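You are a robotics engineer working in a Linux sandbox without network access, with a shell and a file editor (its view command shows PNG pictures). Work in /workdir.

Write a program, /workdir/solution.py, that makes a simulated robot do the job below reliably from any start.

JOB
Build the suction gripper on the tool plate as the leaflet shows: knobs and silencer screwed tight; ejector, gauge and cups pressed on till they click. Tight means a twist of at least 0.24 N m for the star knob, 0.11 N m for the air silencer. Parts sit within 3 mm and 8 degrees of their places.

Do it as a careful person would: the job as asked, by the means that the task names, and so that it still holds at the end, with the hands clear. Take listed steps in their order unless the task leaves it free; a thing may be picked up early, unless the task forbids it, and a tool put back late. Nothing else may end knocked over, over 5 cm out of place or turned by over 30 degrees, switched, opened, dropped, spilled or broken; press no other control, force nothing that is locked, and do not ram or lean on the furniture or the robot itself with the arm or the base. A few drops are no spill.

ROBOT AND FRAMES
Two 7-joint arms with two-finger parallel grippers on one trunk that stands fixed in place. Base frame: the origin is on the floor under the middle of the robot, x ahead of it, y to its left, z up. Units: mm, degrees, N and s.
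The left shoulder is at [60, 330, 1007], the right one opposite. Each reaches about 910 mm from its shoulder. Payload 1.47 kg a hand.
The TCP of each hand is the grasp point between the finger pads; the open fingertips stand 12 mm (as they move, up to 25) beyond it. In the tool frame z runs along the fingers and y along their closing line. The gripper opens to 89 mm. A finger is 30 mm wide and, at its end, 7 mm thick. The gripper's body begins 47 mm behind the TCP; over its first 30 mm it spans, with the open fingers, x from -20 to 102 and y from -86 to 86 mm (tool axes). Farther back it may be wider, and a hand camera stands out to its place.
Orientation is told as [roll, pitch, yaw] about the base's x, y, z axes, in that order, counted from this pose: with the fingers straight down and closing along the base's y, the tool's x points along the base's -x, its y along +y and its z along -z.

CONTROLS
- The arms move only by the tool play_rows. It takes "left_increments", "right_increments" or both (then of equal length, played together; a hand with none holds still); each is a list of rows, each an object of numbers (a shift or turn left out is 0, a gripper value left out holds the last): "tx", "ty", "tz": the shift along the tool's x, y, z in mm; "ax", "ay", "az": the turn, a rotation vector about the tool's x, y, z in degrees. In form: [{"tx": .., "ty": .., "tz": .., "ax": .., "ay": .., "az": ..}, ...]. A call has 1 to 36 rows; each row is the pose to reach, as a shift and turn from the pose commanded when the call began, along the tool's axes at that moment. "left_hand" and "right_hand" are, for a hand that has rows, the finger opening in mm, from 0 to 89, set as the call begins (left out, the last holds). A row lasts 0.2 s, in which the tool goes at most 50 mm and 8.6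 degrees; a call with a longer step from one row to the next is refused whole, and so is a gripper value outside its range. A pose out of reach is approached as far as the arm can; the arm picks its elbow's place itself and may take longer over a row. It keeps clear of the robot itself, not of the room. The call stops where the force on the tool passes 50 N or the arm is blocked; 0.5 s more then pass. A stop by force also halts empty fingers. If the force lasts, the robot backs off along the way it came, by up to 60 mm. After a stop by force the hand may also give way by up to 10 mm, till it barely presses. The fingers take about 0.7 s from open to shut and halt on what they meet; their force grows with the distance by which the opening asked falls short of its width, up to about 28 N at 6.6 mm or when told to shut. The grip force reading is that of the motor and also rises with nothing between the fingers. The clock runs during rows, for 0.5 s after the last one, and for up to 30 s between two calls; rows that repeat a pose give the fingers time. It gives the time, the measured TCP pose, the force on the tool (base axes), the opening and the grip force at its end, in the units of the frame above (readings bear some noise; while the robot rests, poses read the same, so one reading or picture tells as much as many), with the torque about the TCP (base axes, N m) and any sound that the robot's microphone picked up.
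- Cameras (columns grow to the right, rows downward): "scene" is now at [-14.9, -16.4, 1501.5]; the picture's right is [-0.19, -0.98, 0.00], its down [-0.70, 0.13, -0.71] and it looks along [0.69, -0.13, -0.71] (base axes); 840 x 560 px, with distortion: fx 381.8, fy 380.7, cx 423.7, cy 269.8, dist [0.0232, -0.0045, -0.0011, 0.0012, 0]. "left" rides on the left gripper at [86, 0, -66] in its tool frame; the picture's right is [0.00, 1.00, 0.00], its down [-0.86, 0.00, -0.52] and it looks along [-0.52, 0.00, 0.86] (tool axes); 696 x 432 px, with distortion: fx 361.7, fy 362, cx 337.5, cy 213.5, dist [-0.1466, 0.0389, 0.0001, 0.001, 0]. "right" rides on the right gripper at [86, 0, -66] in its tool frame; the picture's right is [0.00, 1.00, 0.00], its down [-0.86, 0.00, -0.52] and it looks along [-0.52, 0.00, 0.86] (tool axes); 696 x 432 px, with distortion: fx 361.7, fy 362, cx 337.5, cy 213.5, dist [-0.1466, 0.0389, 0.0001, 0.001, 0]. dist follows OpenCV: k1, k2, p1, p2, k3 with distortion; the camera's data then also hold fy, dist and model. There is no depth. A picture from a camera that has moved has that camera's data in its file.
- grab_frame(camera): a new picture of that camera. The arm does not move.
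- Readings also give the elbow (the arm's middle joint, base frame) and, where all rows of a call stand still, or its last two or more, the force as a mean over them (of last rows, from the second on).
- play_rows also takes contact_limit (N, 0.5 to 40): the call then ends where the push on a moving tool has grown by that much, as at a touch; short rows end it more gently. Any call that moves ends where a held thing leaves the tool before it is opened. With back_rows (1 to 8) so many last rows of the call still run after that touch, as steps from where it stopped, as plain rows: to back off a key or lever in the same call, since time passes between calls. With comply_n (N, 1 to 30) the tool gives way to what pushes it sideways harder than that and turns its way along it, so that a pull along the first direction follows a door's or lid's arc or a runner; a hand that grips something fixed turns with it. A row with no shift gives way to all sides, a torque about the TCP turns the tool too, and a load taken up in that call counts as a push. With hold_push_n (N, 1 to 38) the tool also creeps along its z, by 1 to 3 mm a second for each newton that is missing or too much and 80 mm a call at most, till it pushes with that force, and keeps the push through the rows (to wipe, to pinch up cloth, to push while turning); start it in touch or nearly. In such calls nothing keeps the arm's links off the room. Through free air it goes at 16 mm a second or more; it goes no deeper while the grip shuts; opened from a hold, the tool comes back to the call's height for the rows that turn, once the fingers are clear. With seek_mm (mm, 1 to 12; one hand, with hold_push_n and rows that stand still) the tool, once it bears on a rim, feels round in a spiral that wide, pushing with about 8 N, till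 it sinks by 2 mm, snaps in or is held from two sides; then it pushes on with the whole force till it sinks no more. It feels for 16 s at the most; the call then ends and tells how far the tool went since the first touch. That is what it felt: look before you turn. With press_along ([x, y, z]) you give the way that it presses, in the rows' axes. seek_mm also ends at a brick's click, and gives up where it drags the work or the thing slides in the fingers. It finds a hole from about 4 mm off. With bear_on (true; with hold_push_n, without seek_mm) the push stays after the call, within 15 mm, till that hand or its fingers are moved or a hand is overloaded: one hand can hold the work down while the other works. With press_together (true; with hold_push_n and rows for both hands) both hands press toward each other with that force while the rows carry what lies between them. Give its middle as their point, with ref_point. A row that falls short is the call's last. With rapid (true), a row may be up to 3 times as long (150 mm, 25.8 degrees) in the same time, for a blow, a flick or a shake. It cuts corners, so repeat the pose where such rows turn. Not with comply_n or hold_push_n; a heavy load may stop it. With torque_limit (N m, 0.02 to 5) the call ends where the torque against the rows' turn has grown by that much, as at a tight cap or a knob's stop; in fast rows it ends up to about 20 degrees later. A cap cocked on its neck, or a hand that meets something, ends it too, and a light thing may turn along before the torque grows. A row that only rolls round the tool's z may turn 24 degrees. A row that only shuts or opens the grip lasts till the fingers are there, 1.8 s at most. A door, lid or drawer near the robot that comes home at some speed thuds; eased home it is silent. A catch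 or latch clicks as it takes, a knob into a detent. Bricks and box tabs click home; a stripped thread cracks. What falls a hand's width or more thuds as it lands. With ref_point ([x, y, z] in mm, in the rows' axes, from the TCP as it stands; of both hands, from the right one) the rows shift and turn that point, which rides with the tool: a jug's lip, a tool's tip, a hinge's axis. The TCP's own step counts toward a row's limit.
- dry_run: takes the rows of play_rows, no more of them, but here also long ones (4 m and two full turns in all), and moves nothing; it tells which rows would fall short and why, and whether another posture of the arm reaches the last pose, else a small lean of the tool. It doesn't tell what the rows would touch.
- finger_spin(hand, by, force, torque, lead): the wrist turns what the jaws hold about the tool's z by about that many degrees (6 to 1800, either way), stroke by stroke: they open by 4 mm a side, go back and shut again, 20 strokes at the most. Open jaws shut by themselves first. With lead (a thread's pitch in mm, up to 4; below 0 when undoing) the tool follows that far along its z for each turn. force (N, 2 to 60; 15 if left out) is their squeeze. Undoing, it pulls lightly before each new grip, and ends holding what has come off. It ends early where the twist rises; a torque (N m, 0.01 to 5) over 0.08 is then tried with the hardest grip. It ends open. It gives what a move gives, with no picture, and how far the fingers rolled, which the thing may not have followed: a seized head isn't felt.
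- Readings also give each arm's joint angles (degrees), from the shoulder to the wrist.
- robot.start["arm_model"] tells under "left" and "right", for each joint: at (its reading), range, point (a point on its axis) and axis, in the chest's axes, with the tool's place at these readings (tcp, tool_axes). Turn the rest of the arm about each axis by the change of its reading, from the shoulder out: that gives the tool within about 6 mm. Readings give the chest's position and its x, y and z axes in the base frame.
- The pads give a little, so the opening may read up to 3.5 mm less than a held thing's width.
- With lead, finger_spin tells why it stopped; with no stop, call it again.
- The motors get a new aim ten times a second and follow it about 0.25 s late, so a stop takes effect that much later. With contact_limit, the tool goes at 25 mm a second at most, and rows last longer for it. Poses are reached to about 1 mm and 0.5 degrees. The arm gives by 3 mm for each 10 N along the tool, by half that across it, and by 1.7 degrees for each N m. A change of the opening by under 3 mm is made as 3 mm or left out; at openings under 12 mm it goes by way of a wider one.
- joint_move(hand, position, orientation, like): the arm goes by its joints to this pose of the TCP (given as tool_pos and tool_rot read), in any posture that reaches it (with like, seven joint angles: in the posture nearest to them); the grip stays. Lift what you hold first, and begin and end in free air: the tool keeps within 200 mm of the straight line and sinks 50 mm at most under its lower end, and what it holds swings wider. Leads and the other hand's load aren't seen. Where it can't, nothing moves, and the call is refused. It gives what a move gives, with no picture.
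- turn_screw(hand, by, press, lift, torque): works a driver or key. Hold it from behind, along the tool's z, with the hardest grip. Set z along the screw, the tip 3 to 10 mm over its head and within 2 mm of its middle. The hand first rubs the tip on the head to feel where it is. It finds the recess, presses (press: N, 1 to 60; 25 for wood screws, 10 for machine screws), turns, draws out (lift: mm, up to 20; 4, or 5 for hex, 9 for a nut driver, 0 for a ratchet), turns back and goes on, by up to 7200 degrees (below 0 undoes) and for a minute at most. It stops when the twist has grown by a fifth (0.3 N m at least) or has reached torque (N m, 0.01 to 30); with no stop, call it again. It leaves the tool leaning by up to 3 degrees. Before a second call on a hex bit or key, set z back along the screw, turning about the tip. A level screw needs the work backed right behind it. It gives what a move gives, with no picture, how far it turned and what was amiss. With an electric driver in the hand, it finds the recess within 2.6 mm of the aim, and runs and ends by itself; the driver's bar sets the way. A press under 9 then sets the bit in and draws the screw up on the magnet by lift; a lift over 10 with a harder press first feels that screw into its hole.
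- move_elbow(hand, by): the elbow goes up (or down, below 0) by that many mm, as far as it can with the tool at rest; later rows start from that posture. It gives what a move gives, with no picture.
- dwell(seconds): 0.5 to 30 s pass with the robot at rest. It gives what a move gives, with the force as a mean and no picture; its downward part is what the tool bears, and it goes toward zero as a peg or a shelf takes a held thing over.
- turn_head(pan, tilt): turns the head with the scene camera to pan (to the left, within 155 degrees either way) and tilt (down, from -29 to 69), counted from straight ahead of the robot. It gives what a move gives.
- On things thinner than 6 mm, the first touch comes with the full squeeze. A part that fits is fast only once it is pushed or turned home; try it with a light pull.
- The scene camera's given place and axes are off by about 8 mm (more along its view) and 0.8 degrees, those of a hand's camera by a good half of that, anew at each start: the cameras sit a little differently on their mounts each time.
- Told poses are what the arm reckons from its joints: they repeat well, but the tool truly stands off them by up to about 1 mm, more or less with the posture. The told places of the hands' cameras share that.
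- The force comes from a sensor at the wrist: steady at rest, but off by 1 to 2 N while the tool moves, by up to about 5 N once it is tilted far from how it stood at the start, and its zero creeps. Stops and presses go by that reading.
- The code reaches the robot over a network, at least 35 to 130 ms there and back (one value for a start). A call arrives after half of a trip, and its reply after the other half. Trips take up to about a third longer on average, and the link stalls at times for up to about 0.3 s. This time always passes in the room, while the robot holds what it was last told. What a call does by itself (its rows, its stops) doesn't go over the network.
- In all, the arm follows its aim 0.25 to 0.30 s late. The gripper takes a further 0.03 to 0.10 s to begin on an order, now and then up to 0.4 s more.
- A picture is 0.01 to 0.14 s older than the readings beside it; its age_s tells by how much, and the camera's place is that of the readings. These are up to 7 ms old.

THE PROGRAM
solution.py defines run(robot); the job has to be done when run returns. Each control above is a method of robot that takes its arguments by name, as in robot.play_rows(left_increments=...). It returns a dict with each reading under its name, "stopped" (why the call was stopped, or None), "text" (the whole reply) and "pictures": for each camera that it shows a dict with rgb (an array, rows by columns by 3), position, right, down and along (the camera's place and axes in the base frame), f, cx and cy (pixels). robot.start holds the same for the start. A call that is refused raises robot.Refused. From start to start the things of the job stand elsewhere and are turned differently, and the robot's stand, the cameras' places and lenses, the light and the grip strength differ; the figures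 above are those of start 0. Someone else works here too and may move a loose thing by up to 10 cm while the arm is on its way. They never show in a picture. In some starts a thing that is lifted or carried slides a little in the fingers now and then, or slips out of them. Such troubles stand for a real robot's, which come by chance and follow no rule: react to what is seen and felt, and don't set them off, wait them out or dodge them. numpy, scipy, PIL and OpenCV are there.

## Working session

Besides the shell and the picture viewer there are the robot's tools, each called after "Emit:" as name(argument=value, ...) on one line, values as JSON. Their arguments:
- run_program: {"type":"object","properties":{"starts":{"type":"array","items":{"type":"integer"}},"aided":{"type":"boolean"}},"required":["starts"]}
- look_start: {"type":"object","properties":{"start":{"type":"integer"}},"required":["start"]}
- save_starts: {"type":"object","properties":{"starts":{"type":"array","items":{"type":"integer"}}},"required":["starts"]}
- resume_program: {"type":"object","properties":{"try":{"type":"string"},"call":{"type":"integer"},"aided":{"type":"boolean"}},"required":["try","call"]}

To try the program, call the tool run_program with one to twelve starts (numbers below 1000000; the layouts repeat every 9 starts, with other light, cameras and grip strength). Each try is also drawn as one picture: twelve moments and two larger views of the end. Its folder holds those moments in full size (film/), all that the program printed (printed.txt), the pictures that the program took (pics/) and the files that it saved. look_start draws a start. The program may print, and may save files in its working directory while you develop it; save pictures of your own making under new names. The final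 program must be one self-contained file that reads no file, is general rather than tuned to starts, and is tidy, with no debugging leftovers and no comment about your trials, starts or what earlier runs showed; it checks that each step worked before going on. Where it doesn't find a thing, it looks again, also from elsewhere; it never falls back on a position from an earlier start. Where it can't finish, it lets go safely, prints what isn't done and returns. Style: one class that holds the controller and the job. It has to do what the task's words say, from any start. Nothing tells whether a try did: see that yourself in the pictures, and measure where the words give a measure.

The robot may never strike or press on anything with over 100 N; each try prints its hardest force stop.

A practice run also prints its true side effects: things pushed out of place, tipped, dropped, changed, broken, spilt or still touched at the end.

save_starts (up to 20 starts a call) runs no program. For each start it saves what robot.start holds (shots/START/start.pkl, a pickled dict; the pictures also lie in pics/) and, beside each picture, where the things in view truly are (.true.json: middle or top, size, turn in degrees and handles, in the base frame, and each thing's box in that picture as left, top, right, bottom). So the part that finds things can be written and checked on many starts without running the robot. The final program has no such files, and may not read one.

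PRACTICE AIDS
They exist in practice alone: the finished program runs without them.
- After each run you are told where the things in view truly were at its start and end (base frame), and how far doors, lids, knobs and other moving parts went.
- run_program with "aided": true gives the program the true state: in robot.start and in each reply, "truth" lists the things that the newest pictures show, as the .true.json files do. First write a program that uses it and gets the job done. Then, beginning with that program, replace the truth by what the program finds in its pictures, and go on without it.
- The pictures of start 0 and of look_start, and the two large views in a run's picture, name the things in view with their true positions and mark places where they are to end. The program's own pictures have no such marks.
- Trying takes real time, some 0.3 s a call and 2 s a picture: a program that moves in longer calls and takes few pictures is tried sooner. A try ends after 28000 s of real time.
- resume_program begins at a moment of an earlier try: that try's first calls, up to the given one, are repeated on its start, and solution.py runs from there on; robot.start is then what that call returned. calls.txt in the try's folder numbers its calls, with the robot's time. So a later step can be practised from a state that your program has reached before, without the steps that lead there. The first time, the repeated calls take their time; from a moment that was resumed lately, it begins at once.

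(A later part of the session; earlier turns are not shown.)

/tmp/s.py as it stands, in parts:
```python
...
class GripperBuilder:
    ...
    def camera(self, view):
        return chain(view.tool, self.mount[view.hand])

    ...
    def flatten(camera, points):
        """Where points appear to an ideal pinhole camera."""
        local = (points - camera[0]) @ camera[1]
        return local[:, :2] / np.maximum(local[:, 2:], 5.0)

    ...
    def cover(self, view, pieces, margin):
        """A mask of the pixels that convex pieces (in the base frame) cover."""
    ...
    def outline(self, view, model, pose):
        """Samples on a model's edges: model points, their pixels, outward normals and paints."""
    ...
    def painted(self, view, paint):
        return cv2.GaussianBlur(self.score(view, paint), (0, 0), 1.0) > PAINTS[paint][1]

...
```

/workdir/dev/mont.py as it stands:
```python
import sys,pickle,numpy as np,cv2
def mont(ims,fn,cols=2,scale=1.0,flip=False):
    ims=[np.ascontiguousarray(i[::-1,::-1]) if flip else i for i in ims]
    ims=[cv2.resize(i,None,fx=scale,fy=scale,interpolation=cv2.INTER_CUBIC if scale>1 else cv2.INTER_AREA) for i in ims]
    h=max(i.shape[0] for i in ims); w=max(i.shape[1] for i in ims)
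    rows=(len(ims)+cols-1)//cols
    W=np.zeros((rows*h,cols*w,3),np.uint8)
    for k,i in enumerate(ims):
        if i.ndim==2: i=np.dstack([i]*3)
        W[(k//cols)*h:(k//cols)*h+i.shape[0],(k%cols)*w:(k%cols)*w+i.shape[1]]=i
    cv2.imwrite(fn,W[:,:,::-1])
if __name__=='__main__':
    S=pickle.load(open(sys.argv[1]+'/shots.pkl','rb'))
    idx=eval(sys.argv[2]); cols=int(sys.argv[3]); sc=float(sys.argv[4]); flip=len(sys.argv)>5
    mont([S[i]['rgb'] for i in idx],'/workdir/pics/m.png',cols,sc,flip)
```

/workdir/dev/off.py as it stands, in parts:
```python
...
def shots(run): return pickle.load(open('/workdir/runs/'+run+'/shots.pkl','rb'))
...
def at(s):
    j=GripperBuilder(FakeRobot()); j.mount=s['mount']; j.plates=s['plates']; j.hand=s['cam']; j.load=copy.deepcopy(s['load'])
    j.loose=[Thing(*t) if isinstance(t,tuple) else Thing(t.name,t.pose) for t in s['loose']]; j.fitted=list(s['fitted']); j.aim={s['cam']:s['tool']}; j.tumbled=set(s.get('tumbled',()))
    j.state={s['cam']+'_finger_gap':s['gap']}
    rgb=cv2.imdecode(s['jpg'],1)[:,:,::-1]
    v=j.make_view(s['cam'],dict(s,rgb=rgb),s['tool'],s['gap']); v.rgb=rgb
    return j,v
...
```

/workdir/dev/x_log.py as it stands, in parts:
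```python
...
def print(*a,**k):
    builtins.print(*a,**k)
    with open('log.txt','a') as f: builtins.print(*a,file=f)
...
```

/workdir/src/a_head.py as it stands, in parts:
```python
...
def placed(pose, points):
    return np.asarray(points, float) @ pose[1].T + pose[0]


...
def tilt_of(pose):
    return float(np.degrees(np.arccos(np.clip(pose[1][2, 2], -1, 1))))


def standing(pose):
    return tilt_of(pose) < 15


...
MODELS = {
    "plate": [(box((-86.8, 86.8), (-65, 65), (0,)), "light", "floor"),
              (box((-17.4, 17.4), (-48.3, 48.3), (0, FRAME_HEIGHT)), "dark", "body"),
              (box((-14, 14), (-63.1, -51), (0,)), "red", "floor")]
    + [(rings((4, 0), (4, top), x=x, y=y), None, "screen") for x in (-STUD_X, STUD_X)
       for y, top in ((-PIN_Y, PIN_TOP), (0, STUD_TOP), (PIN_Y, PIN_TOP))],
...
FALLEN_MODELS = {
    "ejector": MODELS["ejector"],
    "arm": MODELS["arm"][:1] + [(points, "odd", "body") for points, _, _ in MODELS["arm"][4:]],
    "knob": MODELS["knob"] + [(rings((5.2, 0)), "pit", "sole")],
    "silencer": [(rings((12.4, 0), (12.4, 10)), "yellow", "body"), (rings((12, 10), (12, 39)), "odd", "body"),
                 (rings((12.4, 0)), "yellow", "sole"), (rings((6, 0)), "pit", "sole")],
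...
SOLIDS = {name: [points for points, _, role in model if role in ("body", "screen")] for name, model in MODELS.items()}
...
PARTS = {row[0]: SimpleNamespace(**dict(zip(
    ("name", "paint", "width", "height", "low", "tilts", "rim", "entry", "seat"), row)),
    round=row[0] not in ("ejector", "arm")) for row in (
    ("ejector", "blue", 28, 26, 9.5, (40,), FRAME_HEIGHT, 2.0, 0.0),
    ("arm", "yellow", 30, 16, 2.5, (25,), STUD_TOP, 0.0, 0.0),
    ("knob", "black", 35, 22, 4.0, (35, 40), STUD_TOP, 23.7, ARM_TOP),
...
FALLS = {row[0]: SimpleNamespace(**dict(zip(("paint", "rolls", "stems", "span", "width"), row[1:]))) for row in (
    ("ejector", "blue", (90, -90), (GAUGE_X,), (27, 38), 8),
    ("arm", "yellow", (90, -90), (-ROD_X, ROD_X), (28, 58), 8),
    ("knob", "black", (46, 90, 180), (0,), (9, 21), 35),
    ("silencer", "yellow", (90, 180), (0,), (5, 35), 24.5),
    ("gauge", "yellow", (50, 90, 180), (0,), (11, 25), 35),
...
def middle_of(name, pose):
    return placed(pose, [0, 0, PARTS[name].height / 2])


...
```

```bash
cd /workdir/dev; cat > t43.py <<'E'
from off import *
R=[r for f in sorted(glob.glob('/tmp/finds_0*.pkl')) for r in pickle.load(open(f,'rb'))]
cache={}
for r in R:
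    if cache.get('run')!=r['run']: cache={'run':r['run'],'S':shots(r['run'])}
    if cache.get('i')!=r['i']: cache['i']=r['i']; cache['jv']=at(cache['S'][r['i']])
    j,v=cache['jv']; blind=np.unpackbits(r['blind'])[:432*696].reshape(432,696)>0
    name,pose=r['name'],r['pose']; pieces=[placed(pose,p) for p in SOLIDS[name]]
    inner=j.cover(v,pieces,0); ring=j.cover(v,pieces,12)&~j.cover(v,pieces,3)
    grey=v.image.mean(axis=2); sm=cv2.GaussianBlur(v.image,(0,0),1); g=sm.mean(axis=2)
    bench=(np.ptp(sm,axis=2)<0.12*g)&(g>0.6)&(g<1.25)
    vis=ring&~blind
    r['ring']=bench[vis].mean() if vis.any() else 0; r['nring']=vis.sum()/max(ring.sum(),1)
    paint=PARTS[name].paint if standing(pose) else FALLS[name].paint
    m=j.painted(v,paint); r['fill']=m[inner&~blind].mean() if (inner&~blind).any() else 0; r['leak']=m[vis].mean() if vis.any() else 0
    r['inb']=bench[inner&~blind].mean() if (inner&~blind).any() else 0
    tot=sum(len(a) for _,a,_,_ in j.outline(v,(MODELS if standing(pose) else FALLEN_MODELS)[name],pose)); r['share']=r['seen']/max(tot,1)
    r['flat']=np.linalg.norm(j.flatten(j.camera(v),middle_of(name,pose)[None]))
    del r['blind']
pickle.dump(R,open('/tmp/feat.pkl','wb'))
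real=[r for r in R if r['d']<14]; ph=[r for r in R if r['d']>=14]
print(len(real),len(ph))
for n in PARTS:
    q=[r for r in real if r['name']==n and standing(r['pose'])]
    print(n,len(q),*['%s %s'%(k,np.percentile([r[k] for r in q],[0,5,50]).round(2)) for k in('sup','ring','fill','share')], 'leak',np.percentile([r['leak'] for r in q],[50,95,100]).round(2))
for r in ph+[r for r in real if not standing(r['pose'])]:
    print(r['run'][2:],'%3d %8s'%(r['i'],r['name']),middle_of(r['name'],r['pose'])[:2].round(),'t%3.0f d%4.0f da%4.0f'%(tilt_of(r['pose']),r['d'],r['da']),*['%s %.2f'%(k,r[k]) for k in('sup','clo','ring','fill','leak','inb','share')],r['seen'])
E
sleep 400; ls /tmp/finds_*; export OMP_NUM_THREADS=1; python3 t43.py
```

```text
/tmp/finds_029_start10.pkl
/tmp/finds_029_start12.pkl
/tmp/finds_029_start13.pkl
/tmp/finds_029_start15.pkl
/tmp/finds_029_start9.pkl
/tmp/finds_030_start18.pkl
/tmp/finds_030_start19.pkl
/tmp/finds_030_start20.pkl
/tmp/finds_030_start21.pkl
/tmp/finds_030_start22.pkl
/tmp/finds_030_start23.pkl
/tmp/finds_030_start24.pkl
/tmp/finds_030_start25.pkl
/tmp/finds_030_start26.pkl
/tmp/finds_030_start27.pkl
/tmp/finds_030_start28.pkl
1480 112
ejector 42 sup [0.75 0.78 0.88] ring [0.99 1.   1.  ] fill [0.68 0.68 0.75] share [0.63 0.69 1.  ] leak [0. 0. 0.]
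arm 131 sup [0.95 0.98 1.  ] ring [0.89 0.92 1.  ] fill [0.89 0.91 0.94] share [0.44 0.52 0.89] leak [0.   0.   0.02]
knob 85 sup [0.81 0.86 0.98] ring [0.88 0.93 1.  ] fill [0.91 0.92 0.95] share [0.42 0.59 1.  ] leak [0.   0.04 0.11]
silencer 47 sup [0.96 0.96 1.  ] ring [1. 1. 1.] fill [0.38 0.42 0.62] share [1. 1. 1.] leak [0. 0. 0.]
gauge 50 sup [0.74 0.95 1.  ] ring [0.99 1.   1.  ] fill [0.52 0.57 0.69] share [0.56 0.66 1.  ] leak [0. 0. 0.]
bush 343 sup [0.69 0.75 0.86] ring [0.74 0.98 1.  ] fill [0.55 0.83 0.89] share [0.39 0.68 1.  ] leak [0. 0. 0.]
spring 314 sup [0.67 0.88 1.  ] ring [0.79 1.   1.  ] fill [0.78 0.84 0.9 ] share [0.69 1.   1.  ] leak [0. 0. 0.]
cup 368 sup [0.9 1.  1. ] ring [0.79 0.86 0.98] fill [0.95 0.95 0.96] share [0.29 0.49 1.  ] leak [0.01 0.11 0.18]
9_start10   5     knob [ 720. -168.] t 90 d 435 da   7 sup 0.71 clo 0.57 ring 1.00 fill 0.77 leak 0.00 inb 0.21 share 0.56 24
9_start10   6     knob [ 508. -678.] t180 d 924 da 319 sup 0.60 clo 0.55 ring 0.63 fill 0.97 leak 0.35 inb 0.03 share 0.41 25
9_start10   6    gauge [904. -30.] t 50 d 468 da 217 sup 0.66 clo 0.50 ring 0.58 fill 0.25 leak 0.11 inb 0.26 share 0.56 29
9_start10   7     knob [ 792. -221.] t 90 d 511 da   8 sup 0.68 clo 0.59 ring 1.00 fill 0.94 leak 0.00 inb 0.02 share 0.52 25
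9_start10   7    gauge [ 519. -153.] t 50 d 609 da   6 sup 0.58 clo 0.41 ring 1.00 fill 0.54 leak 0.00 inb 0.36 share 0.32 24
9_start10  13     knob [770.  51.] t 90 d 271 da 123 sup 0.56 clo 0.48 ring 0.40 fill 0.63 leak 0.28 inb 0.27 share 0.71 27
9_start10  13    gauge [897. -99.] t 90 d 531 da 155 sup 0.64 clo 0.49 ring 0.85 fill 0.32 leak 0.07 inb 0.27 share 0.98 50
9_start10  14     knob [896. -94.] t 90 d 463 da 158 sup 0.63 clo 0.54 ring 0.65 fill 0.61 leak 0.20 inb 0.19 share 1.00 30
9_start10  15      arm [747. 249.] t  0 d  44 da  44 sup 0.72 clo 0.51 ring 1.00 fill 0.71 leak 0.00 inb 0.27 share 0.79 165
9_start10  17    gauge [897. -99.] t 90 d 532 da 155 sup 0.58 clo 0.48 ring 0.85 fill 0.32 leak 0.07 inb 0.28 share 0.88 45
9_start10  18     knob [894. -99.] t 90 d 466 da 154 sup 0.58 clo 0.43 ring 0.64 fill 0.56 leak 0.21 inb 0.16 share 1.00 36
9_start10  20     knob [ 721. -166.] t 90 d 433 da   6 sup 0.71 clo 0.50 ring 1.00 fill 1.00 leak 0.00 inb 0.00 share 0.66 31
9_start10  21    gauge [905. -30.] t 50 d 468 da 217 sup 0.66 clo 0.52 ring 0.63 fill 0.25 leak 0.11 inb 0.26 share 0.56 29
9_start10  22     knob [ 791. -221.] t 90 d 511 da   9 sup 0.65 clo 0.60 ring 1.00 fill 0.90 leak 0.00 inb 0.05 share 0.44 20
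9_start10  22 silencer [ 511. -151.] t 90 d 526 da  14 sup 0.57 clo 0.42 ring 0.99 fill 0.69 leak 0.00 inb 0.22 share 0.43 21
9_start10  23     knob [891. -72.] t 46 d 445 da 174 sup 0.60 clo 0.43 ring 0.51 fill 0.57 leak 0.24 inb 0.17 share 1.00 45
9_start10  23    gauge [ 921. -218.] t 50 d 652 da 121 sup 0.85 clo 0.63 ring 0.57 fill 0.47 leak 0.13 inb 0.32 share 0.43 20
9_start10  32     knob [ 712. -158.] t 90 d 423 da   6 sup 0.69 clo 0.48 ring 0.91 fill 0.99 leak 0.07 inb 0.00 share 0.61 35
9_start10  32     bush [685. 242.] t 90 d 393 da  96 sup 0.61 clo 0.46 ring 0.55 fill 1.00 leak 0.39 inb 0.00 share 1.00 33
9_start12  30     knob [ 778. -335.] t 46 d 617 da  13 sup 0.68 clo 0.61 ring 0.98 fill 0.92 leak 0.01 inb 0.05 share 0.55 22
9_start13   6     knob [ 702. -161.] t 90 d 443 da   8 sup 0.71 clo 0.48 ring 1.00 fill 0.90 leak 0.00 inb 0.08 share 0.47 21
9_start13  28 silencer [731. 239.] t 90 d  72 da  72 sup 0.57 clo 0.48 ring 0.66 fill 0.87 leak 0.30 inb 0.01 share 0.73 44
9_start15   7     knob [475.  19.] t 90 d 283 da 101 sup 0.58 clo 0.46 ring 0.42 fill 0.92 leak 0.57 inb 0.07 share 0.59 24
9_start15   7     knob [ 785. -245.] t 46 d 535 da  19 sup 0.62 clo 0.51 ring 1.00 fill 0.62 leak 0.00 inb 0.33 share 0.71 24
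9_start15  13    gauge [605. -65.] t180 d 477 da  12 sup 0.81 clo 0.69 ring 1.00 fill 0.66 leak 0.00 inb 0.27 share 0.42 37
9_start15  13 silencer [735. 123.] t 90 d 214 da  96 sup 0.77 clo 0.72 ring 0.85 fill 0.92 leak 0.12 inb 0.03 share 0.65 30
9_start9   6     knob [ 704. -164.] t 90 d 500 da   9 sup 0.55 clo 0.48 ring 0.98 fill 0.86 leak 0.02 inb 0.10 share 0.63 29
9_start9   7    gauge [ 894. -133.] t 50 d 529 da 194 sup 0.57 clo 0.45 ring 0.68 fill 0.25 leak 0.11 inb 0.59 share 0.61 30
9_start9  14 silencer [756. 176.] t 90 d 188 da  70 sup 0.61 clo 0.57 ring 0.69 fill 0.85 leak 0.26 inb 0.05 share 1.00 46
9_start9  14    gauge [727. 157.] t 90 d 248 da  63 sup 0.62 clo 0.42 ring 0.69 fill 0.99 leak 0.27 inb 0.00 share 0.74 34
9_start9  14 silencer [689. 138.] t 90 d 264 da  21 sup 0.81 clo 0.71 ring 0.90 fill 0.98 leak 0.06 inb 0.00 share 0.44 21
9_start9  35     knob [ 739. -243.] t180 d 587 da   6 sup 0.77 clo 0.63 ring 0.99 fill 0.71 leak 0.01 inb 0.24 share 0.43 30
0_start18  23      cup [ 463. -186.] t  0 d 141 da  78 sup 0.65 clo 0.61 ring 0.61 fill 0.99 leak 0.38 inb 0.00 share 0.29 23
0_start19   5    gauge [897. -81.] t 90 d 516 da 169 sup 0.58 clo 0.47 ring 0.67 fill 0.40 leak 0.14 inb 0.14 share 1.00 45
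0_start19   6     knob [ 511. -680.] t180 d 925 da 319 sup 0.65 clo 0.54 ring 0.58 fill 0.99 leak 0.42 inb 0.01 share 0.33 20
0_start19   6      cup [908. -71.] t 87 d 184 da 184 sup 0.81 clo 0.68 ring 0.80 fill 0.66 leak 0.10 inb 0.13 share 0.73 37
0_start19   7     knob [ 794. -221.] t 90 d 511 da   6 sup 0.62 clo 0.52 ring 0.88 fill 1.00 leak 0.09 inb 0.00 share 0.54 29
0_start19  14     knob [888. -88.] t 90 d 453 da 158 sup 0.57 clo 0.45 ring 0.75 fill 0.57 leak 0.14 inb 0.21 share 0.95 35
0_start19  24     knob [ 717. -162.] t  0 d 428 da   1 sup 0.70 clo 0.55 ring 0.94 fill 1.00 leak 0.04 inb 0.00 share 0.37 23
0_start19  24 silencer [696. 254.] t 90 d  85 da  85 sup 0.55 clo 0.48 ring 0.60 fill 0.90 leak 0.35 inb 0.02 share 0.97 56
0_start19  27     knob [889. -77.] t 90 d 446 da 124 sup 0.56 clo 0.40 ring 0.76 fill 0.58 leak 0.12 inb 0.19 share 0.72 39
0_start19  27    gauge [905. -54.] t 50 d 492 da 130 sup 0.57 clo 0.49 ring 1.00 fill 0.27 leak 0.00 inb 0.40 share 0.43 21
0_start20   5    gauge [ 700. -166.] t 50 d 596 da   7 sup 0.57 clo 0.44 ring 1.00 fill 0.52 leak 0.00 inb 0.42 share 0.29 23
0_start20   5    gauge [858.  23.] t 90 d 446 da 229 sup 0.60 clo 0.50 ring 0.87 fill 0.23 leak 0.07 inb 0.42 share 0.93 50
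0_start20   6     knob [ 592. -107.] t 90 d 428 da  20 sup 0.60 clo 0.47 ring 1.00 fill 0.96 leak 0.00 inb 0.03 share 0.43 20
0_start20   6    gauge [882.  37.] t 90 d 444 da 242 sup 0.71 clo 0.56 ring 0.68 fill 0.23 leak 0.09 inb 0.50 share 0.75 42
0_start20   7     knob [ 809. -672.] t 90 d 999 da 301 sup 0.63 clo 0.51 ring 0.54 fill 0.98 leak 0.46 inb 0.02 share 0.49 30
0_start20  13     knob [891. 143.] t 46 d 318 da 220 sup 0.56 clo 0.46 ring 0.58 fill 0.71 leak 0.25 inb 0.07 share 1.00 41
0_start20  13    gauge [910. 166.] t 50 d 353 da 231 sup 0.56 clo 0.48 ring 0.83 fill 0.33 leak 0.08 inb 0.37 share 0.83 34
0_start20  14     knob [895. 130.] t 90 d 329 da 225 sup 0.72 clo 0.53 ring 0.58 fill 0.63 leak 0.29 inb 0.15 share 0.88 29
0_start20  14    gauge [913. 162.] t 50 d 357 da 236 sup 0.57 clo 0.52 ring 0.57 fill 0.42 leak 0.23 inb 0.18 share 0.48 21
0_start20  24 silencer [942. 124.] t 90 d 285 da 285 sup 0.56 clo 0.43 ring 0.72 fill 0.52 leak 0.00 inb 0.34 share 0.53 57
0_start20  27     knob [891. 153.] t 90 d 314 da 206 sup 0.57 clo 0.44 ring 0.58 fill 0.70 leak 0.23 inb 0.09 share 1.00 61
0_start20  27     bush [771. 230.] t 90 d 408 da 105 sup 0.62 clo 0.48 ring 0.58 fill 0.98 leak 0.35 inb 0.00 share 1.00 32
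0_start20  27    gauge [915. 180.] t 90 d 345 da 223 sup 0.56 clo 0.45 ring 0.80 fill 0.47 leak 0.05 inb 0.32 share 0.75 68
0_start20  27    gauge [891. 132.] t 90 d 367 da 188 sup 0.56 clo 0.48 ring 0.87 fill 0.38 leak 0.05 inb 0.56 share 0.59 32
0_start20  32 silencer [898. 133.] t 90 d 253 da 193 sup 0.59 clo 0.44 ring 0.76 fill 0.48 leak 0.09 inb 0.26 share 0.65 39
0_start21   6     knob [ 515. -673.] t  0 d 909 da 274 sup 0.68 clo 0.53 ring 0.63 fill 0.98 leak 0.35 inb 0.01 share 0.36 22
0_start21  24     knob [ 510. -680.] t180 d 915 da 191 sup 0.60 clo 0.57 ring 0.68 fill 0.96 leak 0.31 inb 0.03 share 0.40 25
0_start21  32     knob [ 780. -332.] t 46 d 614 da  15 sup 0.59 clo 0.46 ring 0.97 fill 0.90 leak 0.02 inb 0.07 share 0.68 27
0_start21  43     knob [ 512. -680.] t180 d 916 da 191 sup 0.72 clo 0.62 ring 0.61 fill 0.98 leak 0.36 inb 0.02 share 0.44 25
0_start21  47     knob [ 511. -680.] t180 d 916 da 192 sup 0.76 clo 0.62 ring 0.63 fill 0.99 leak 0.35 inb 0.01 share 0.45 25
0_start21  51     knob [ 511. -681.] t180 d 917 da 192 sup 0.62 clo 0.60 ring 0.62 fill 0.98 leak 0.36 inb 0.01 share 0.43 24
0_start21  54    gauge [ 896. -214.] t 90 d 559 da 163 sup 0.60 clo 0.44 ring 0.62 fill 0.23 leak 0.16 inb 0.42 share 1.00 42
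0_start21  55     knob [ 511. -680.] t180 d 916 da 192 sup 0.76 clo 0.63 ring 0.62 fill 0.98 leak 0.36 inb 0.02 share 0.45 25
0_start21  58    gauge [ 896. -214.] t 90 d 560 da 162 sup 0.57 clo 0.38 ring 0.62 fill 0.23 leak 0.16 inb 0.42 share 1.00 42
0_start21  59     knob [ 511. -679.] t180 d 914 da 190 sup 0.64 clo 0.60 ring 0.68 fill 0.97 leak 0.31 inb 0.03 share 0.40 25
0_start21  63     knob [ 510. -679.] t180 d 915 da 191 sup 0.66 clo 0.59 ring 0.65 fill 0.98 leak 0.33 inb 0.02 share 0.47 29
0_start21  67     knob [ 510. -680.] t180 d 916 da 192 sup 0.63 clo 0.58 ring 0.59 fill 0.97 leak 0.30 inb 0.03 share 0.45 27
0_start22  15     bush [721. 243.] t 90 d 352 da  70 sup 0.56 clo 0.49 ring 0.60 fill 0.96 leak 0.35 inb 0.01 share 1.00 25
0_start22  15    gauge [727. 236.] t 90 d 134 da  75 sup 0.65 clo 0.55 ring 0.76 fill 0.87 leak 0.19 inb 0.05 share 0.70 31
0_start22  27 silencer [733. 239.] t 90 d  71 da  71 sup 0.58 clo 0.45 ring 0.62 fill 0.87 leak 0.34 inb 0.00 share 0.87 88
0_start23   5    gauge [893. -63.] t 90 d 481 da  95 sup 0.55 clo 0.37 ring 0.73 fill 0.43 leak 0.08 inb 0.29 share 1.02 49
0_start23   6     knob [ 511. -679.] t180 d 999 da 277 sup 0.64 clo 0.61 ring 0.64 fill 0.96 leak 0.31 inb 0.03 share 0.42 25
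0_start23   6      cup [ 866. -666.] t 62 d 323 da 323 sup 0.58 clo 0.48 ring 0.53 fill 0.87 leak 0.39 inb 0.10 share 0.52 33
0_start23   7      cup [ 383. -191.] t  0 d 330 da 174 sup 0.74 clo 0.58 ring 0.00 fill 1.00 leak 1.00 inb 0.00 share 0.39 23
0_start23  13     knob [ 818. -116.] t180 d 527 da   5 sup 0.70 clo 0.55 ring 1.00 fill 0.74 leak 0.00 inb 0.21 share 0.34 20
0_start23  30     bush [785. 227.] t 90 d 464 da  83 sup 0.59 clo 0.52 ring 0.59 fill 0.98 leak 0.35 inb 0.00 share 1.00 32
0_start23  35     knob [ 710. -158.] t 46 d 521 da   3 sup 0.59 clo 0.51 ring 0.84 fill 1.00 leak 0.12 inb 0.00 share 0.69 22
0_start23  35    gauge [908.  98.] t 50 d 336 da 150 sup 0.57 clo 0.48 ring 0.54 fill 0.37 leak 0.12 inb 0.33 share 0.38 23
0_start23  88 silencer [912. -47.] t 90 d 294 da 134 sup 0.61 clo 0.48 ring 0.74 fill 0.47 leak 0.09 inb 0.25 share 0.67 74
0_start24   7     knob [ 798. -241.] t180 d 533 da   7 sup 0.70 clo 0.56 ring 1.00 fill 0.72 leak 0.00 inb 0.24 share 0.38 20
0_start24  13    gauge [606. -66.] t180 d 477 da  12 sup 0.69 clo 0.57 ring 1.00 fill 0.57 leak 0.00 inb 0.36 share 0.45 39
0_start24  13    gauge [741. 120.] t 90 d 275 da  99 sup 0.78 clo 0.71 ring 0.95 fill 0.82 leak 0.00 inb 0.07 share 0.60 27
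0_start24  30 silencer [824. 214.] t 90 d 121 da  93 sup 0.56 clo 0.49 ring 0.62 fill 0.94 leak 0.33 inb 0.00 share 1.00 57
0_start25   7     knob [ 514. -680.] t180 d 999 da 331 sup 0.61 clo 0.55 ring 0.47 fill 0.98 leak 0.28 inb 0.01 share 0.47 28
0_start25  28     bush [802. 235.] t 90 d 435 da 102 sup 0.64 clo 0.50 ring 0.58 fill 0.98 leak 0.37 inb 0.00 share 1.00 33
0_start26  23      cup [ 461. -176.] t 87 d 124 da  77 sup 0.81 clo 0.67 ring 0.85 fill 0.96 leak 0.14 inb 0.04 share 0.31 27
0_start26  31 silencer [794. 248.] t 90 d  54 da  54 sup 0.62 clo 0.56 ring 0.56 fill 0.93 leak 0.38 inb 0.02 share 1.00 58
0_start26  31 silencer [771. 247.] t 90 d  68 da  68 sup 0.62 clo 0.55 ring 0.49 fill 1.00 leak 0.46 inb 0.00 share 0.49 29
0_start26  31 silencer [723. 245.] t 90 d 108 da  22 sup 0.57 clo 0.50 ring 0.61 fill 1.00 leak 0.35 inb 0.00 share 1.00 58
0_start27   5    gauge [ 905. -149.] t 90 d 547 da 194 sup 0.57 clo 0.45 ring 0.65 fill 0.22 leak 0.15 inb 0.46 share 1.00 46
0_start27   7     knob [ 795. -662.] t 90 d 999 da 307 sup 0.59 clo 0.44 ring 0.65 fill 0.95 leak 0.35 inb 0.05 share 0.52 34
0_start27  13 silencer [754. 175.] t 90 d 190 da  71 sup 0.64 clo 0.53 ring 0.71 fill 0.86 leak 0.25 inb 0.05 share 1.00 45
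0_start27  13 silencer [746. 162.] t 90 d 205 da  82 sup 0.57 clo 0.44 ring 0.66 fill 0.89 leak 0.31 inb 0.03 share 0.62 28
0_start27  13 silencer [693. 140.] t 90 d 259 da  26 sup 0.67 clo 0.64 ring 0.73 fill 0.99 leak 0.23 inb 0.00 share 0.57 27
0_start28   5      cup [904. -71.] t 87 d 182 da 182 sup 0.61 clo 0.47 ring 0.76 fill 0.55 leak 0.15 inb 0.23 share 1.00 51
0_start28   5    gauge [900. -28.] t 50 d 466 da 216 sup 0.65 clo 0.52 ring 0.94 fill 0.32 leak 0.00 inb 0.39 share 0.69 34
0_start28   5 silencer [893. -94.] t 90 d 450 da 157 sup 0.58 clo 0.38 ring 0.93 fill 0.25 leak 0.00 inb 0.68 share 0.70 33
0_start28   6     knob [ 509. -679.] t180 d 925 da 319 sup 0.59 clo 0.57 ring 0.65 fill 0.97 leak 0.33 inb 0.03 share 0.44 27
0_start28   6     knob [895. -77.] t 90 d 450 da 172 sup 0.64 clo 0.51 ring 0.76 fill 0.71 leak 0.14 inb 0.09 share 0.88 44
0_start28   7     knob [ 792. -223.] t 90 d 513 da   9 sup 0.69 clo 0.53 ring 0.99 fill 0.87 leak 0.01 inb 0.09 share 0.54 26
0_start28  13    gauge [ 897. -101.] t 90 d 535 da 153 sup 0.66 clo 0.54 ring 0.81 fill 0.30 leak 0.10 inb 0.28 share 0.64 35
0_start28  17    gauge [ 897. -101.] t 90 d 534 da 154 sup 0.64 clo 0.55 ring 0.81 fill 0.29 leak 0.10 inb 0.29 share 0.60 33
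0_start28  18     knob [895. -93.] t 90 d 462 da 159 sup 0.62 clo 0.51 ring 0.65 fill 0.63 leak 0.20 inb 0.18 share 0.86 32
0_start28  20      cup [903. -71.] t 87 d 181 da 181 sup 0.62 clo 0.49 ring 0.76 fill 0.55 leak 0.16 inb 0.24 share 1.00 52
0_start28  20    gauge [899. -28.] t 50 d 465 da 216 sup 0.64 clo 0.52 ring 0.93 fill 0.31 leak 0.00 inb 0.39 share 0.67 33
0_start28  21     knob [ 509. -680.] t180 d 925 da 320 sup 0.64 clo 0.61 ring 0.63 fill 0.98 leak 0.34 inb 0.02 share 0.45 28
0_start28  21     knob [890. -65.] t 90 d 438 da 180 sup 0.59 clo 0.48 ring 0.63 fill 0.59 leak 0.28 inb 0.22 share 1.00 51
0_start28  22     knob [ 792. -221.] t 90 d 511 da   8 sup 0.57 clo 0.47 ring 1.00 fill 0.94 leak 0.00 inb 0.03 share 0.60 28
0_start28  23    gauge [ 929. -251.] t 50 d 688 da 133 sup 0.58 clo 0.51 ring 0.75 fill 0.37 leak 0.11 inb 0.54 share 0.51 24
0_start28  40     knob [ 716. -162.] t  0 d 428 da   1 sup 0.65 clo 0.50 ring 0.87 fill 1.00 leak 0.10 inb 0.00 share 0.38 23
9_start10  32     knob [581. 231.] t 46 d  12 da  12 sup 0.64 clo 0.54 ring 1.00 fill 0.89 leak 0.00 inb 0.09 share 0.59 22
9_start10  32   spring [ 631. -297.] t 90 d   8 da   8 sup 0.96 clo 0.83 ring 1.00 fill 0.89 leak 0.00 inb 0.03 share 0.71 25
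9_start10  35   spring [ 580. -292.] t 90 d   6 da   6 sup 0.95 clo 0.79 ring 1.00 fill 0.91 leak 0.00 inb 0.01 share 1.00 37
9_start10  40      cup [ 724. -163.] t 87 d   7 da   7 sup 0.62 clo 0.55 ring 0.96 fill 0.98 leak 0.03 inb 0.01 share 0.45 26
9_start10  44     knob [664. 135.] t 46 d   5 da   5 sup 0.67 clo 0.57 ring 1.00 fill 0.96 leak 0.00 inb 0.04 share 1.00 61
9_start10  44     bush [ 523. -155.] t 90 d   2 da   2 sup 0.70 clo 0.60 ring 0.98 fill 0.94 leak 0.01 inb 0.02 share 1.00 37
9_start10  44     bush [ 557. -213.] t 90 d   4 da   4 sup 0.82 clo 0.69 ring 1.00 fill 0.94 leak 0.00 inb 0.03 share 0.58 22
9_start10  52     knob [543. 143.] t 46 d   6 da   6 sup 0.60 clo 0.50 ring 1.00 fill 0.95 leak 0.00 inb 0.04 share 1.00 60
9_start12  14  ejector [706. 391.] t 90 d   1 da   1 sup 0.72 clo 0.65 ring 1.00 fill 0.74 leak 0.00 inb 0.05 share 1.00 99
9_start12  27   spring [ 563. -308.] t 90 d   7 da   7 sup 0.92 clo 0.74 ring 1.00 fill 0.88 leak 0.00 inb 0.01 share 1.00 36
9_start12  27   spring [ 517. -390.] t 90 d   8 da   8 sup 1.00 clo 0.93 ring 1.00 fill 0.89 leak 0.00 inb 0.02 share 0.62 24
9_start12  30   spring [ 527. -242.] t 90 d   7 da   7 sup 0.81 clo 0.70 ring 1.00 fill 0.89 leak 0.00 inb 0.02 share 1.00 37
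9_start12  30   spring [ 560. -308.] t 90 d   8 da   8 sup 1.00 clo 0.94 ring 1.00 fill 0.91 leak 0.00 inb 0.00 share 0.68 26
9_start12  35   spring [ 563. -309.] t 90 d   8 da   8 sup 0.83 clo 0.70 ring 1.00 fill 0.89 leak 0.00 inb 0.02 share 1.00 36
9_start12  35   spring [ 517. -390.] t 90 d   8 da   8 sup 0.92 clo 0.87 ring 1.00 fill 0.89 leak 0.00 inb 0.01 share 0.64 25
9_start13   8      cup [ 784. -203.] t 87 d   4 da   4 sup 0.60 clo 0.44 ring 0.99 fill 0.89 leak 0.00 inb 0.10 share 0.62 35
9_start13  23      cup [ 789. -195.] t180 d   6 da   6 sup 0.62 clo 0.50 ring 1.00 fill 0.76 leak 0.00 inb 0.21 share 0.34 34
9_start13  28     bush [ 511. -330.] t 90 d   2 da   2 sup 0.73 clo 0.59 ring 0.99 fill 0.95 leak 0.00 inb 0.01 share 1.00 33
9_start13  28   spring [ 623. -218.] t 90 d   7 da   7 sup 0.70 clo 0.59 ring 1.00 fill 0.79 leak 0.00 inb 0.13 share 1.00 33
9_start13  28   spring [ 599. -359.] t 90 d   7 da   7 sup 1.00 clo 0.94 ring 1.00 fill 0.91 leak 0.00 inb 0.01 share 0.62 23
9_start13  31     bush [ 595. -288.] t 90 d   3 da   3 sup 0.76 clo 0.62 ring 0.98 fill 0.94 leak 0.01 inb 0.01 share 1.00 33
9_start13  31   spring [ 619. -213.] t 90 d   3 da   3 sup 0.74 clo 0.61 ring 1.00 fill 0.80 leak 0.00 inb 0.12 share 1.00 35
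9_start13  31   spring [ 646. -325.] t 90 d   8 da   8 sup 1.00 clo 0.84 ring 1.00 fill 0.89 leak 0.00 inb 0.02 share 1.00 37
9_start13  34     bush [ 595. -287.] t 90 d   2 da   2 sup 0.73 clo 0.61 ring 0.98 fill 0.93 leak 0.01 inb 0.01 share 1.00 33
9_start13  34   spring [ 620. -213.] t 90 d   3 da   3 sup 0.74 clo 0.63 ring 1.00 fill 0.80 leak 0.00 inb 0.10 share 1.00 35
9_start13  34   spring [ 646. -325.] t 90 d   7 da   7 sup 1.00 clo 0.84 ring 1.00 fill 0.90 leak 0.00 inb 0.02 share 1.00 37
9_start13  39   spring [ 599. -360.] t 90 d   8 da   8 sup 1.00 clo 0.93 ring 1.00 fill 0.89 leak 0.00 inb 0.02 share 0.57 21
9_start15  27     knob [709. 276.] t 46 d  11 da  11 sup 0.71 clo 0.55 ring 1.00 fill 0.89 leak 0.00 inb 0.09 share 0.54 21
9_start15  35     knob [708. 276.] t 46 d  12 da  12 sup 0.62 clo 0.51 ring 1.00 fill 0.93 leak 0.00 inb 0.05 share 0.48 26
9_start9   7     bush [ 552. -180.] t 90 d   3 da   3 sup 0.71 clo 0.58 ring 1.00 fill 0.92 leak 0.00 inb 0.02 share 1.00 28
9_start9  15     knob [545. 384.] t 90 d   5 da   5 sup 0.57 clo 0.47 ring 0.97 fill 0.96 leak 0.02 inb 0.04 share 0.62 21
9_start9  16   spring [ 613. -110.] t 90 d   8 da   8 sup 1.00 clo 0.91 ring 1.00 fill 0.89 leak 0.00 inb 0.01 share 0.71 24
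9_start9  23   spring [ 753. -293.] t 90 d   6 da   6 sup 0.92 clo 0.83 ring 1.00 fill 0.95 leak 0.00 inb 0.00 share 1.00 39
9_start9  31   spring [ 526. -231.] t 90 d   7 da   7 sup 0.81 clo 0.72 ring 1.00 fill 0.87 leak 0.00 inb 0.04 share 1.00 37
9_start9  40   spring [ 531. -230.] t 90 d   4 da   4 sup 0.76 clo 0.62 ring 1.00 fill 0.81 leak 0.00 inb 0.10 share 1.00 34
0_start18   6     bush [ 613. -167.] t 90 d   2 da   2 sup 0.67 clo 0.59 ring 1.00 fill 0.90 leak 0.00 inb 0.03 share 0.93 27
0_start18   7     bush [ 531. -299.] t 90 d   2 da   2 sup 0.70 clo 0.58 ring 1.00 fill 0.89 leak 0.00 inb 0.03 share 1.00 27
0_start18   7   spring [ 611. -101.] t 90 d   2 da   2 sup 0.81 clo 0.69 ring 0.88 fill 0.83 leak 0.00 inb 0.09 share 0.81 26
0_start18  14  ejector [708. 354.] t 90 d   3 da   3 sup 0.57 clo 0.49 ring 0.98 fill 0.71 leak 0.00 inb 0.06 share 0.70 69
0_start18  16   spring [ 612. -111.] t 90 d   8 da   8 sup 1.00 clo 0.88 ring 1.00 fill 0.86 leak 0.00 inb 0.02 share 0.71 24
0_start18  23   spring [ 530. -219.] t 90 d   7 da   7 sup 0.78 clo 0.66 ring 1.00 fill 0.87 leak 0.00 inb 0.05 share 1.00 40
0_start18  23   spring [ 659. -259.] t 90 d   7 da   7 sup 0.82 clo 0.66 ring 1.00 fill 0.84 leak 0.00 inb 0.04 share 1.00 39
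0_start18  23   spring [ 753. -292.] t 90 d   6 da   6 sup 0.95 clo 0.87 ring 1.00 fill 0.92 leak 0.00 inb 0.00 share 1.00 39
0_start18  31   spring [ 525. -232.] t 90 d   8 da   8 sup 0.86 clo 0.74 ring 1.00 fill 0.88 leak 0.00 inb 0.02 share 1.00 37
0_start18  31   spring [ 655. -271.] t 90 d   6 da   6 sup 0.86 clo 0.66 ring 1.00 fill 0.85 leak 0.00 inb 0.04 share 1.00 35
0_start19  27   spring [ 580. -291.] t 90 d   6 da   6 sup 0.97 clo 0.83 ring 1.00 fill 0.91 leak 0.00 inb 0.01 share 1.00 38
0_start19  27   spring [ 628. -295.] t 90 d   6 da   6 sup 0.86 clo 0.71 ring 1.00 fill 0.88 leak 0.00 inb 0.03 share 1.00 37
0_start19  27   spring [ 648. -341.] t 90 d   7 da   7 sup 0.95 clo 0.80 ring 1.00 fill 0.93 leak 0.00 inb 0.01 share 1.00 38
0_start20  27   spring [ 752. -383.] t 90 d   7 da   7 sup 0.97 clo 0.87 ring 1.00 fill 0.95 leak 0.00 inb 0.00 share 0.81 30
0_start21  14  ejector [705. 393.] t 90 d   1 da   1 sup 0.72 clo 0.65 ring 1.00 fill 0.74 leak 0.00 inb 0.05 share 1.00 99
0_start21  22   spring [ 518. -376.] t 90 d   6 da   6 sup 0.75 clo 0.63 ring 1.00 fill 0.94 leak 0.00 inb 0.02 share 0.56 20
0_start21  29   spring [ 564. -308.] t 90 d   7 da   7 sup 0.86 clo 0.71 ring 1.00 fill 0.85 leak 0.00 inb 0.04 share 1.00 36
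0_start21  29   spring [ 519. -389.] t 90 d   7 da   7 sup 0.96 clo 0.91 ring 1.00 fill 0.86 leak 0.00 inb 0.02 share 0.62 24
0_start21  32     bush [ 516. -278.] t 90 d   5 da   5 sup 0.87 clo 0.75 ring 0.91 fill 0.90 leak 0.00 inb 0.01 share 0.66 23
0_start21  32   spring [ 529. -241.] t 90 d   6 da   6 sup 0.87 clo 0.72 ring 1.00 fill 0.87 leak 0.00 inb 0.01 share 1.00 38
0_start21  32   spring [ 561. -307.] t 90 d   7 da   7 sup 1.00 clo 0.96 ring 1.00 fill 0.88 leak 0.00 inb 0.03 share 0.64 25
0_start21  37   spring [ 564. -308.] t 90 d   7 da   7 sup 0.92 clo 0.71 ring 1.00 fill 0.87 leak 0.00 inb 0.03 share 1.00 36
0_start21  37   spring [ 519. -389.] t 90 d   7 da   7 sup 0.96 clo 0.89 ring 1.00 fill 0.86 leak 0.00 inb 0.02 share 0.62 24
0_start21  43     bush [ 535. -188.] t 90 d   0 da   0 sup 0.73 clo 0.58 ring 1.00 fill 0.90 leak 0.00 inb 0.02 share 1.00 26
0_start22  13     knob [603. 271.] t 46 d   9 da   9 sup 0.57 clo 0.53 ring 1.00 fill 0.89 leak 0.00 inb 0.08 share 0.70 21
0_start22  22   spring [ 622. -206.] t 90 d   5 da   5 sup 1.00 clo 0.95 ring 1.00 fill 0.88 leak 0.00 inb 0.00 share 0.49 20
0_start23  14     knob [540. 337.] t180 d   5 da   5 sup 0.82 clo 0.79 ring 1.00 fill 0.98 leak 0.00 inb 0.02 share 1.00 56
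0_start23  14     knob [573. 399.] t180 d   4 da   4 sup 1.00 clo 0.92 ring 1.00 fill 0.99 leak 0.00 inb 0.01 share 0.39 22
0_start23  22     bush [ 586. -195.] t 90 d   4 da   4 sup 0.81 clo 0.73 ring 1.00 fill 0.92 leak 0.00 inb 0.02 share 0.55 21
0_start23  27      cup [ 717. -161.] t 87 d   5 da   5 sup 0.55 clo 0.48 ring 0.98 fill 0.97 leak 0.01 inb 0.02 share 0.50 29
0_start23  27   spring [ 629. -271.] t 90 d   4 da   4 sup 0.79 clo 0.64 ring 1.00 fill 0.86 leak 0.00 inb 0.01 share 1.00 34
0_start23  30     bush [ 529. -285.] t 90 d   2 da   2 sup 0.76 clo 0.61 ring 0.97 fill 0.96 leak 0.01 inb 0.01 share 1.00 34
0_start23  30     bush [ 572. -274.] t 90 d   2 da   2 sup 0.76 clo 0.62 ring 0.99 fill 0.95 leak 0.00 inb 0.00 share 1.00 33
0_start23  30   spring [ 626. -274.] t 90 d   7 da   7 sup 0.75 clo 0.69 ring 1.00 fill 0.83 leak 0.00 inb 0.06 share 1.00 36
0_start23  30   spring [ 743. -268.] t 90 d   5 da   5 sup 0.89 clo 0.66 ring 1.00 fill 0.86 leak 0.00 inb 0.02 share 1.00 35
0_start23  35   spring [ 629. -271.] t 90 d   4 da   4 sup 0.79 clo 0.70 ring 1.00 fill 0.84 leak 0.00 inb 0.04 share 1.00 34
0_start23  88      cup [ 697. -340.] t 62 d   2 da   2 sup 0.97 clo 0.84 ring 1.00 fill 0.85 leak 0.00 inb 0.15 share 1.00 58
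0_start23  88      cup [ 709. -182.] t 62 d   2 da   2 sup 1.00 clo 0.94 ring 1.00 fill 0.98 leak 0.00 inb 0.02 share 1.00 66
0_start23  99      cup [ 709. -182.] t 62 d   2 da   2 sup 1.00 clo 0.95 ring 1.00 fill 0.98 leak 0.00 inb 0.01 share 1.00 67
0_start23 106      cup [ 541. -187.] t 62 d   2 da   2 sup 1.00 clo 0.90 ring 1.00 fill 0.84 leak 0.00 inb 0.15 share 1.00 57
0_start24   6     bush [ 584. -204.] t 90 d   0 da   0 sup 0.69 clo 0.51 ring 1.00 fill 0.89 leak 0.00 inb 0.02 share 1.00 26
0_start24   6     bush [599. -78.] t 90 d   2 da   2 sup 0.69 clo 0.61 ring 0.98 fill 0.92 leak 0.00 inb 0.01 share 0.96 26
0_start24   7   spring [532. -65.] t 90 d   1 da   1 sup 0.71 clo 0.62 ring 1.00 fill 0.77 leak 0.00 inb 0.13 share 1.00 31
0_start24  14   spring [529. -70.] t 90 d   6 da   6 sup 1.00 clo 0.83 ring 1.00 fill 0.88 leak 0.00 inb 0.02 share 1.00 35
0_start24  15   spring [531. -70.] t 90 d   5 da   5 sup 0.97 clo 0.81 ring 1.00 fill 0.90 leak 0.00 inb 0.01 share 1.00 33
0_start24  22   spring [ 555. -273.] t 90 d   5 da   5 sup 0.76 clo 0.66 ring 1.00 fill 0.85 leak 0.00 inb 0.07 share 1.00 38
0_start24  27     knob [707. 279.] t 46 d  11 da  11 sup 0.64 clo 0.46 ring 1.00 fill 0.86 leak 0.00 inb 0.11 share 0.54 22
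0_start24  27   spring [ 555. -284.] t 90 d   6 da   6 sup 0.77 clo 0.69 ring 1.00 fill 0.84 leak 0.00 inb 0.07 share 1.00 35
0_start24  30   spring [ 553. -283.] t 90 d   5 da   5 sup 0.95 clo 0.80 ring 1.00 fill 0.87 leak 0.00 inb 0.00 share 1.00 37
0_start24  33   spring [ 553. -283.] t 90 d   5 da   5 sup 1.00 clo 0.78 ring 1.00 fill 0.87 leak 0.00 inb 0.01 share 1.00 38
0_start24  38     knob [707. 279.] t 46 d  11 da  11 sup 0.67 clo 0.54 ring 1.00 fill 0.92 leak 0.00 inb 0.06 share 0.53 21
0_start24  38   spring [ 556. -284.] t 90 d   6 da   6 sup 0.77 clo 0.67 ring 1.00 fill 0.84 leak 0.00 inb 0.06 share 1.00 35
0_start25   6     bush [ 640. -169.] t 90 d   2 da   2 sup 0.71 clo 0.59 ring 1.00 fill 0.93 leak 0.00 inb 0.01 share 0.78 21
0_start25   7     bush [ 526. -281.] t 90 d   1 da   1 sup 0.69 clo 0.63 ring 1.00 fill 0.90 leak 0.00 inb 0.01 share 0.96 26
0_start25  14     knob [593. 329.] t180 d   5 da   5 sup 0.95 clo 0.87 ring 1.00 fill 1.00 leak 0.00 inb 0.00 share 0.39 22
0_start25  28   spring [ 565. -317.] t 90 d   7 da   7 sup 1.00 clo 0.89 ring 1.00 fill 0.92 leak 0.00 inb 0.01 share 0.65 24
0_start27   5     bush [ 611. -167.] t 90 d   0 da   0 sup 0.71 clo 0.60 ring 1.00 fill 0.94 leak 0.00 inb 0.01 share 0.97 28
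0_start27  13  ejector [707. 366.] t 90 d  13 da  13 sup 0.56 clo 0.55 ring 0.77 fill 0.85 leak 0.00 inb 0.07 share 0.63 61
0_start27  27     bush [ 533. -296.] t 90 d   5 da   5 sup 0.86 clo 0.76 ring 1.00 fill 0.92 leak 0.00 inb 0.01 share 0.60 21
0_start28   6     bush [ 638. -148.] t 90 d   0 da   0 sup 0.80 clo 0.68 ring 1.00 fill 0.94 leak 0.00 inb 0.01 share 0.51 20
0_start28  32      cup [ 718. -169.] t 87 d   8 da   8 sup 0.70 clo 0.61 ring 0.97 fill 1.00 leak 0.01 inb 0.00 share 0.43 23
0_start28  32   spring [ 630. -296.] t 90 d   7 da   7 sup 0.92 clo 0.85 ring 1.00 fill 0.88 leak 0.00 inb 0.03 share 0.69 24
0_start28  35   spring [ 627. -296.] t 90 d   7 da   7 sup 0.84 clo 0.69 ring 1.00 fill 0.87 leak 0.00 inb 0.03 share 1.00 37
0_start28  35   spring [ 647. -341.] t 90 d   7 da   7 sup 0.92 clo 0.79 ring 1.00 fill 0.93 leak 0.00 inb 0.02 share 1.00 38
0_start28  40   spring [ 630. -296.] t 90 d   7 da   7 sup 0.91 clo 0.85 ring 1.00 fill 0.88 leak 0.00 inb 0.03 share 0.66 23
```

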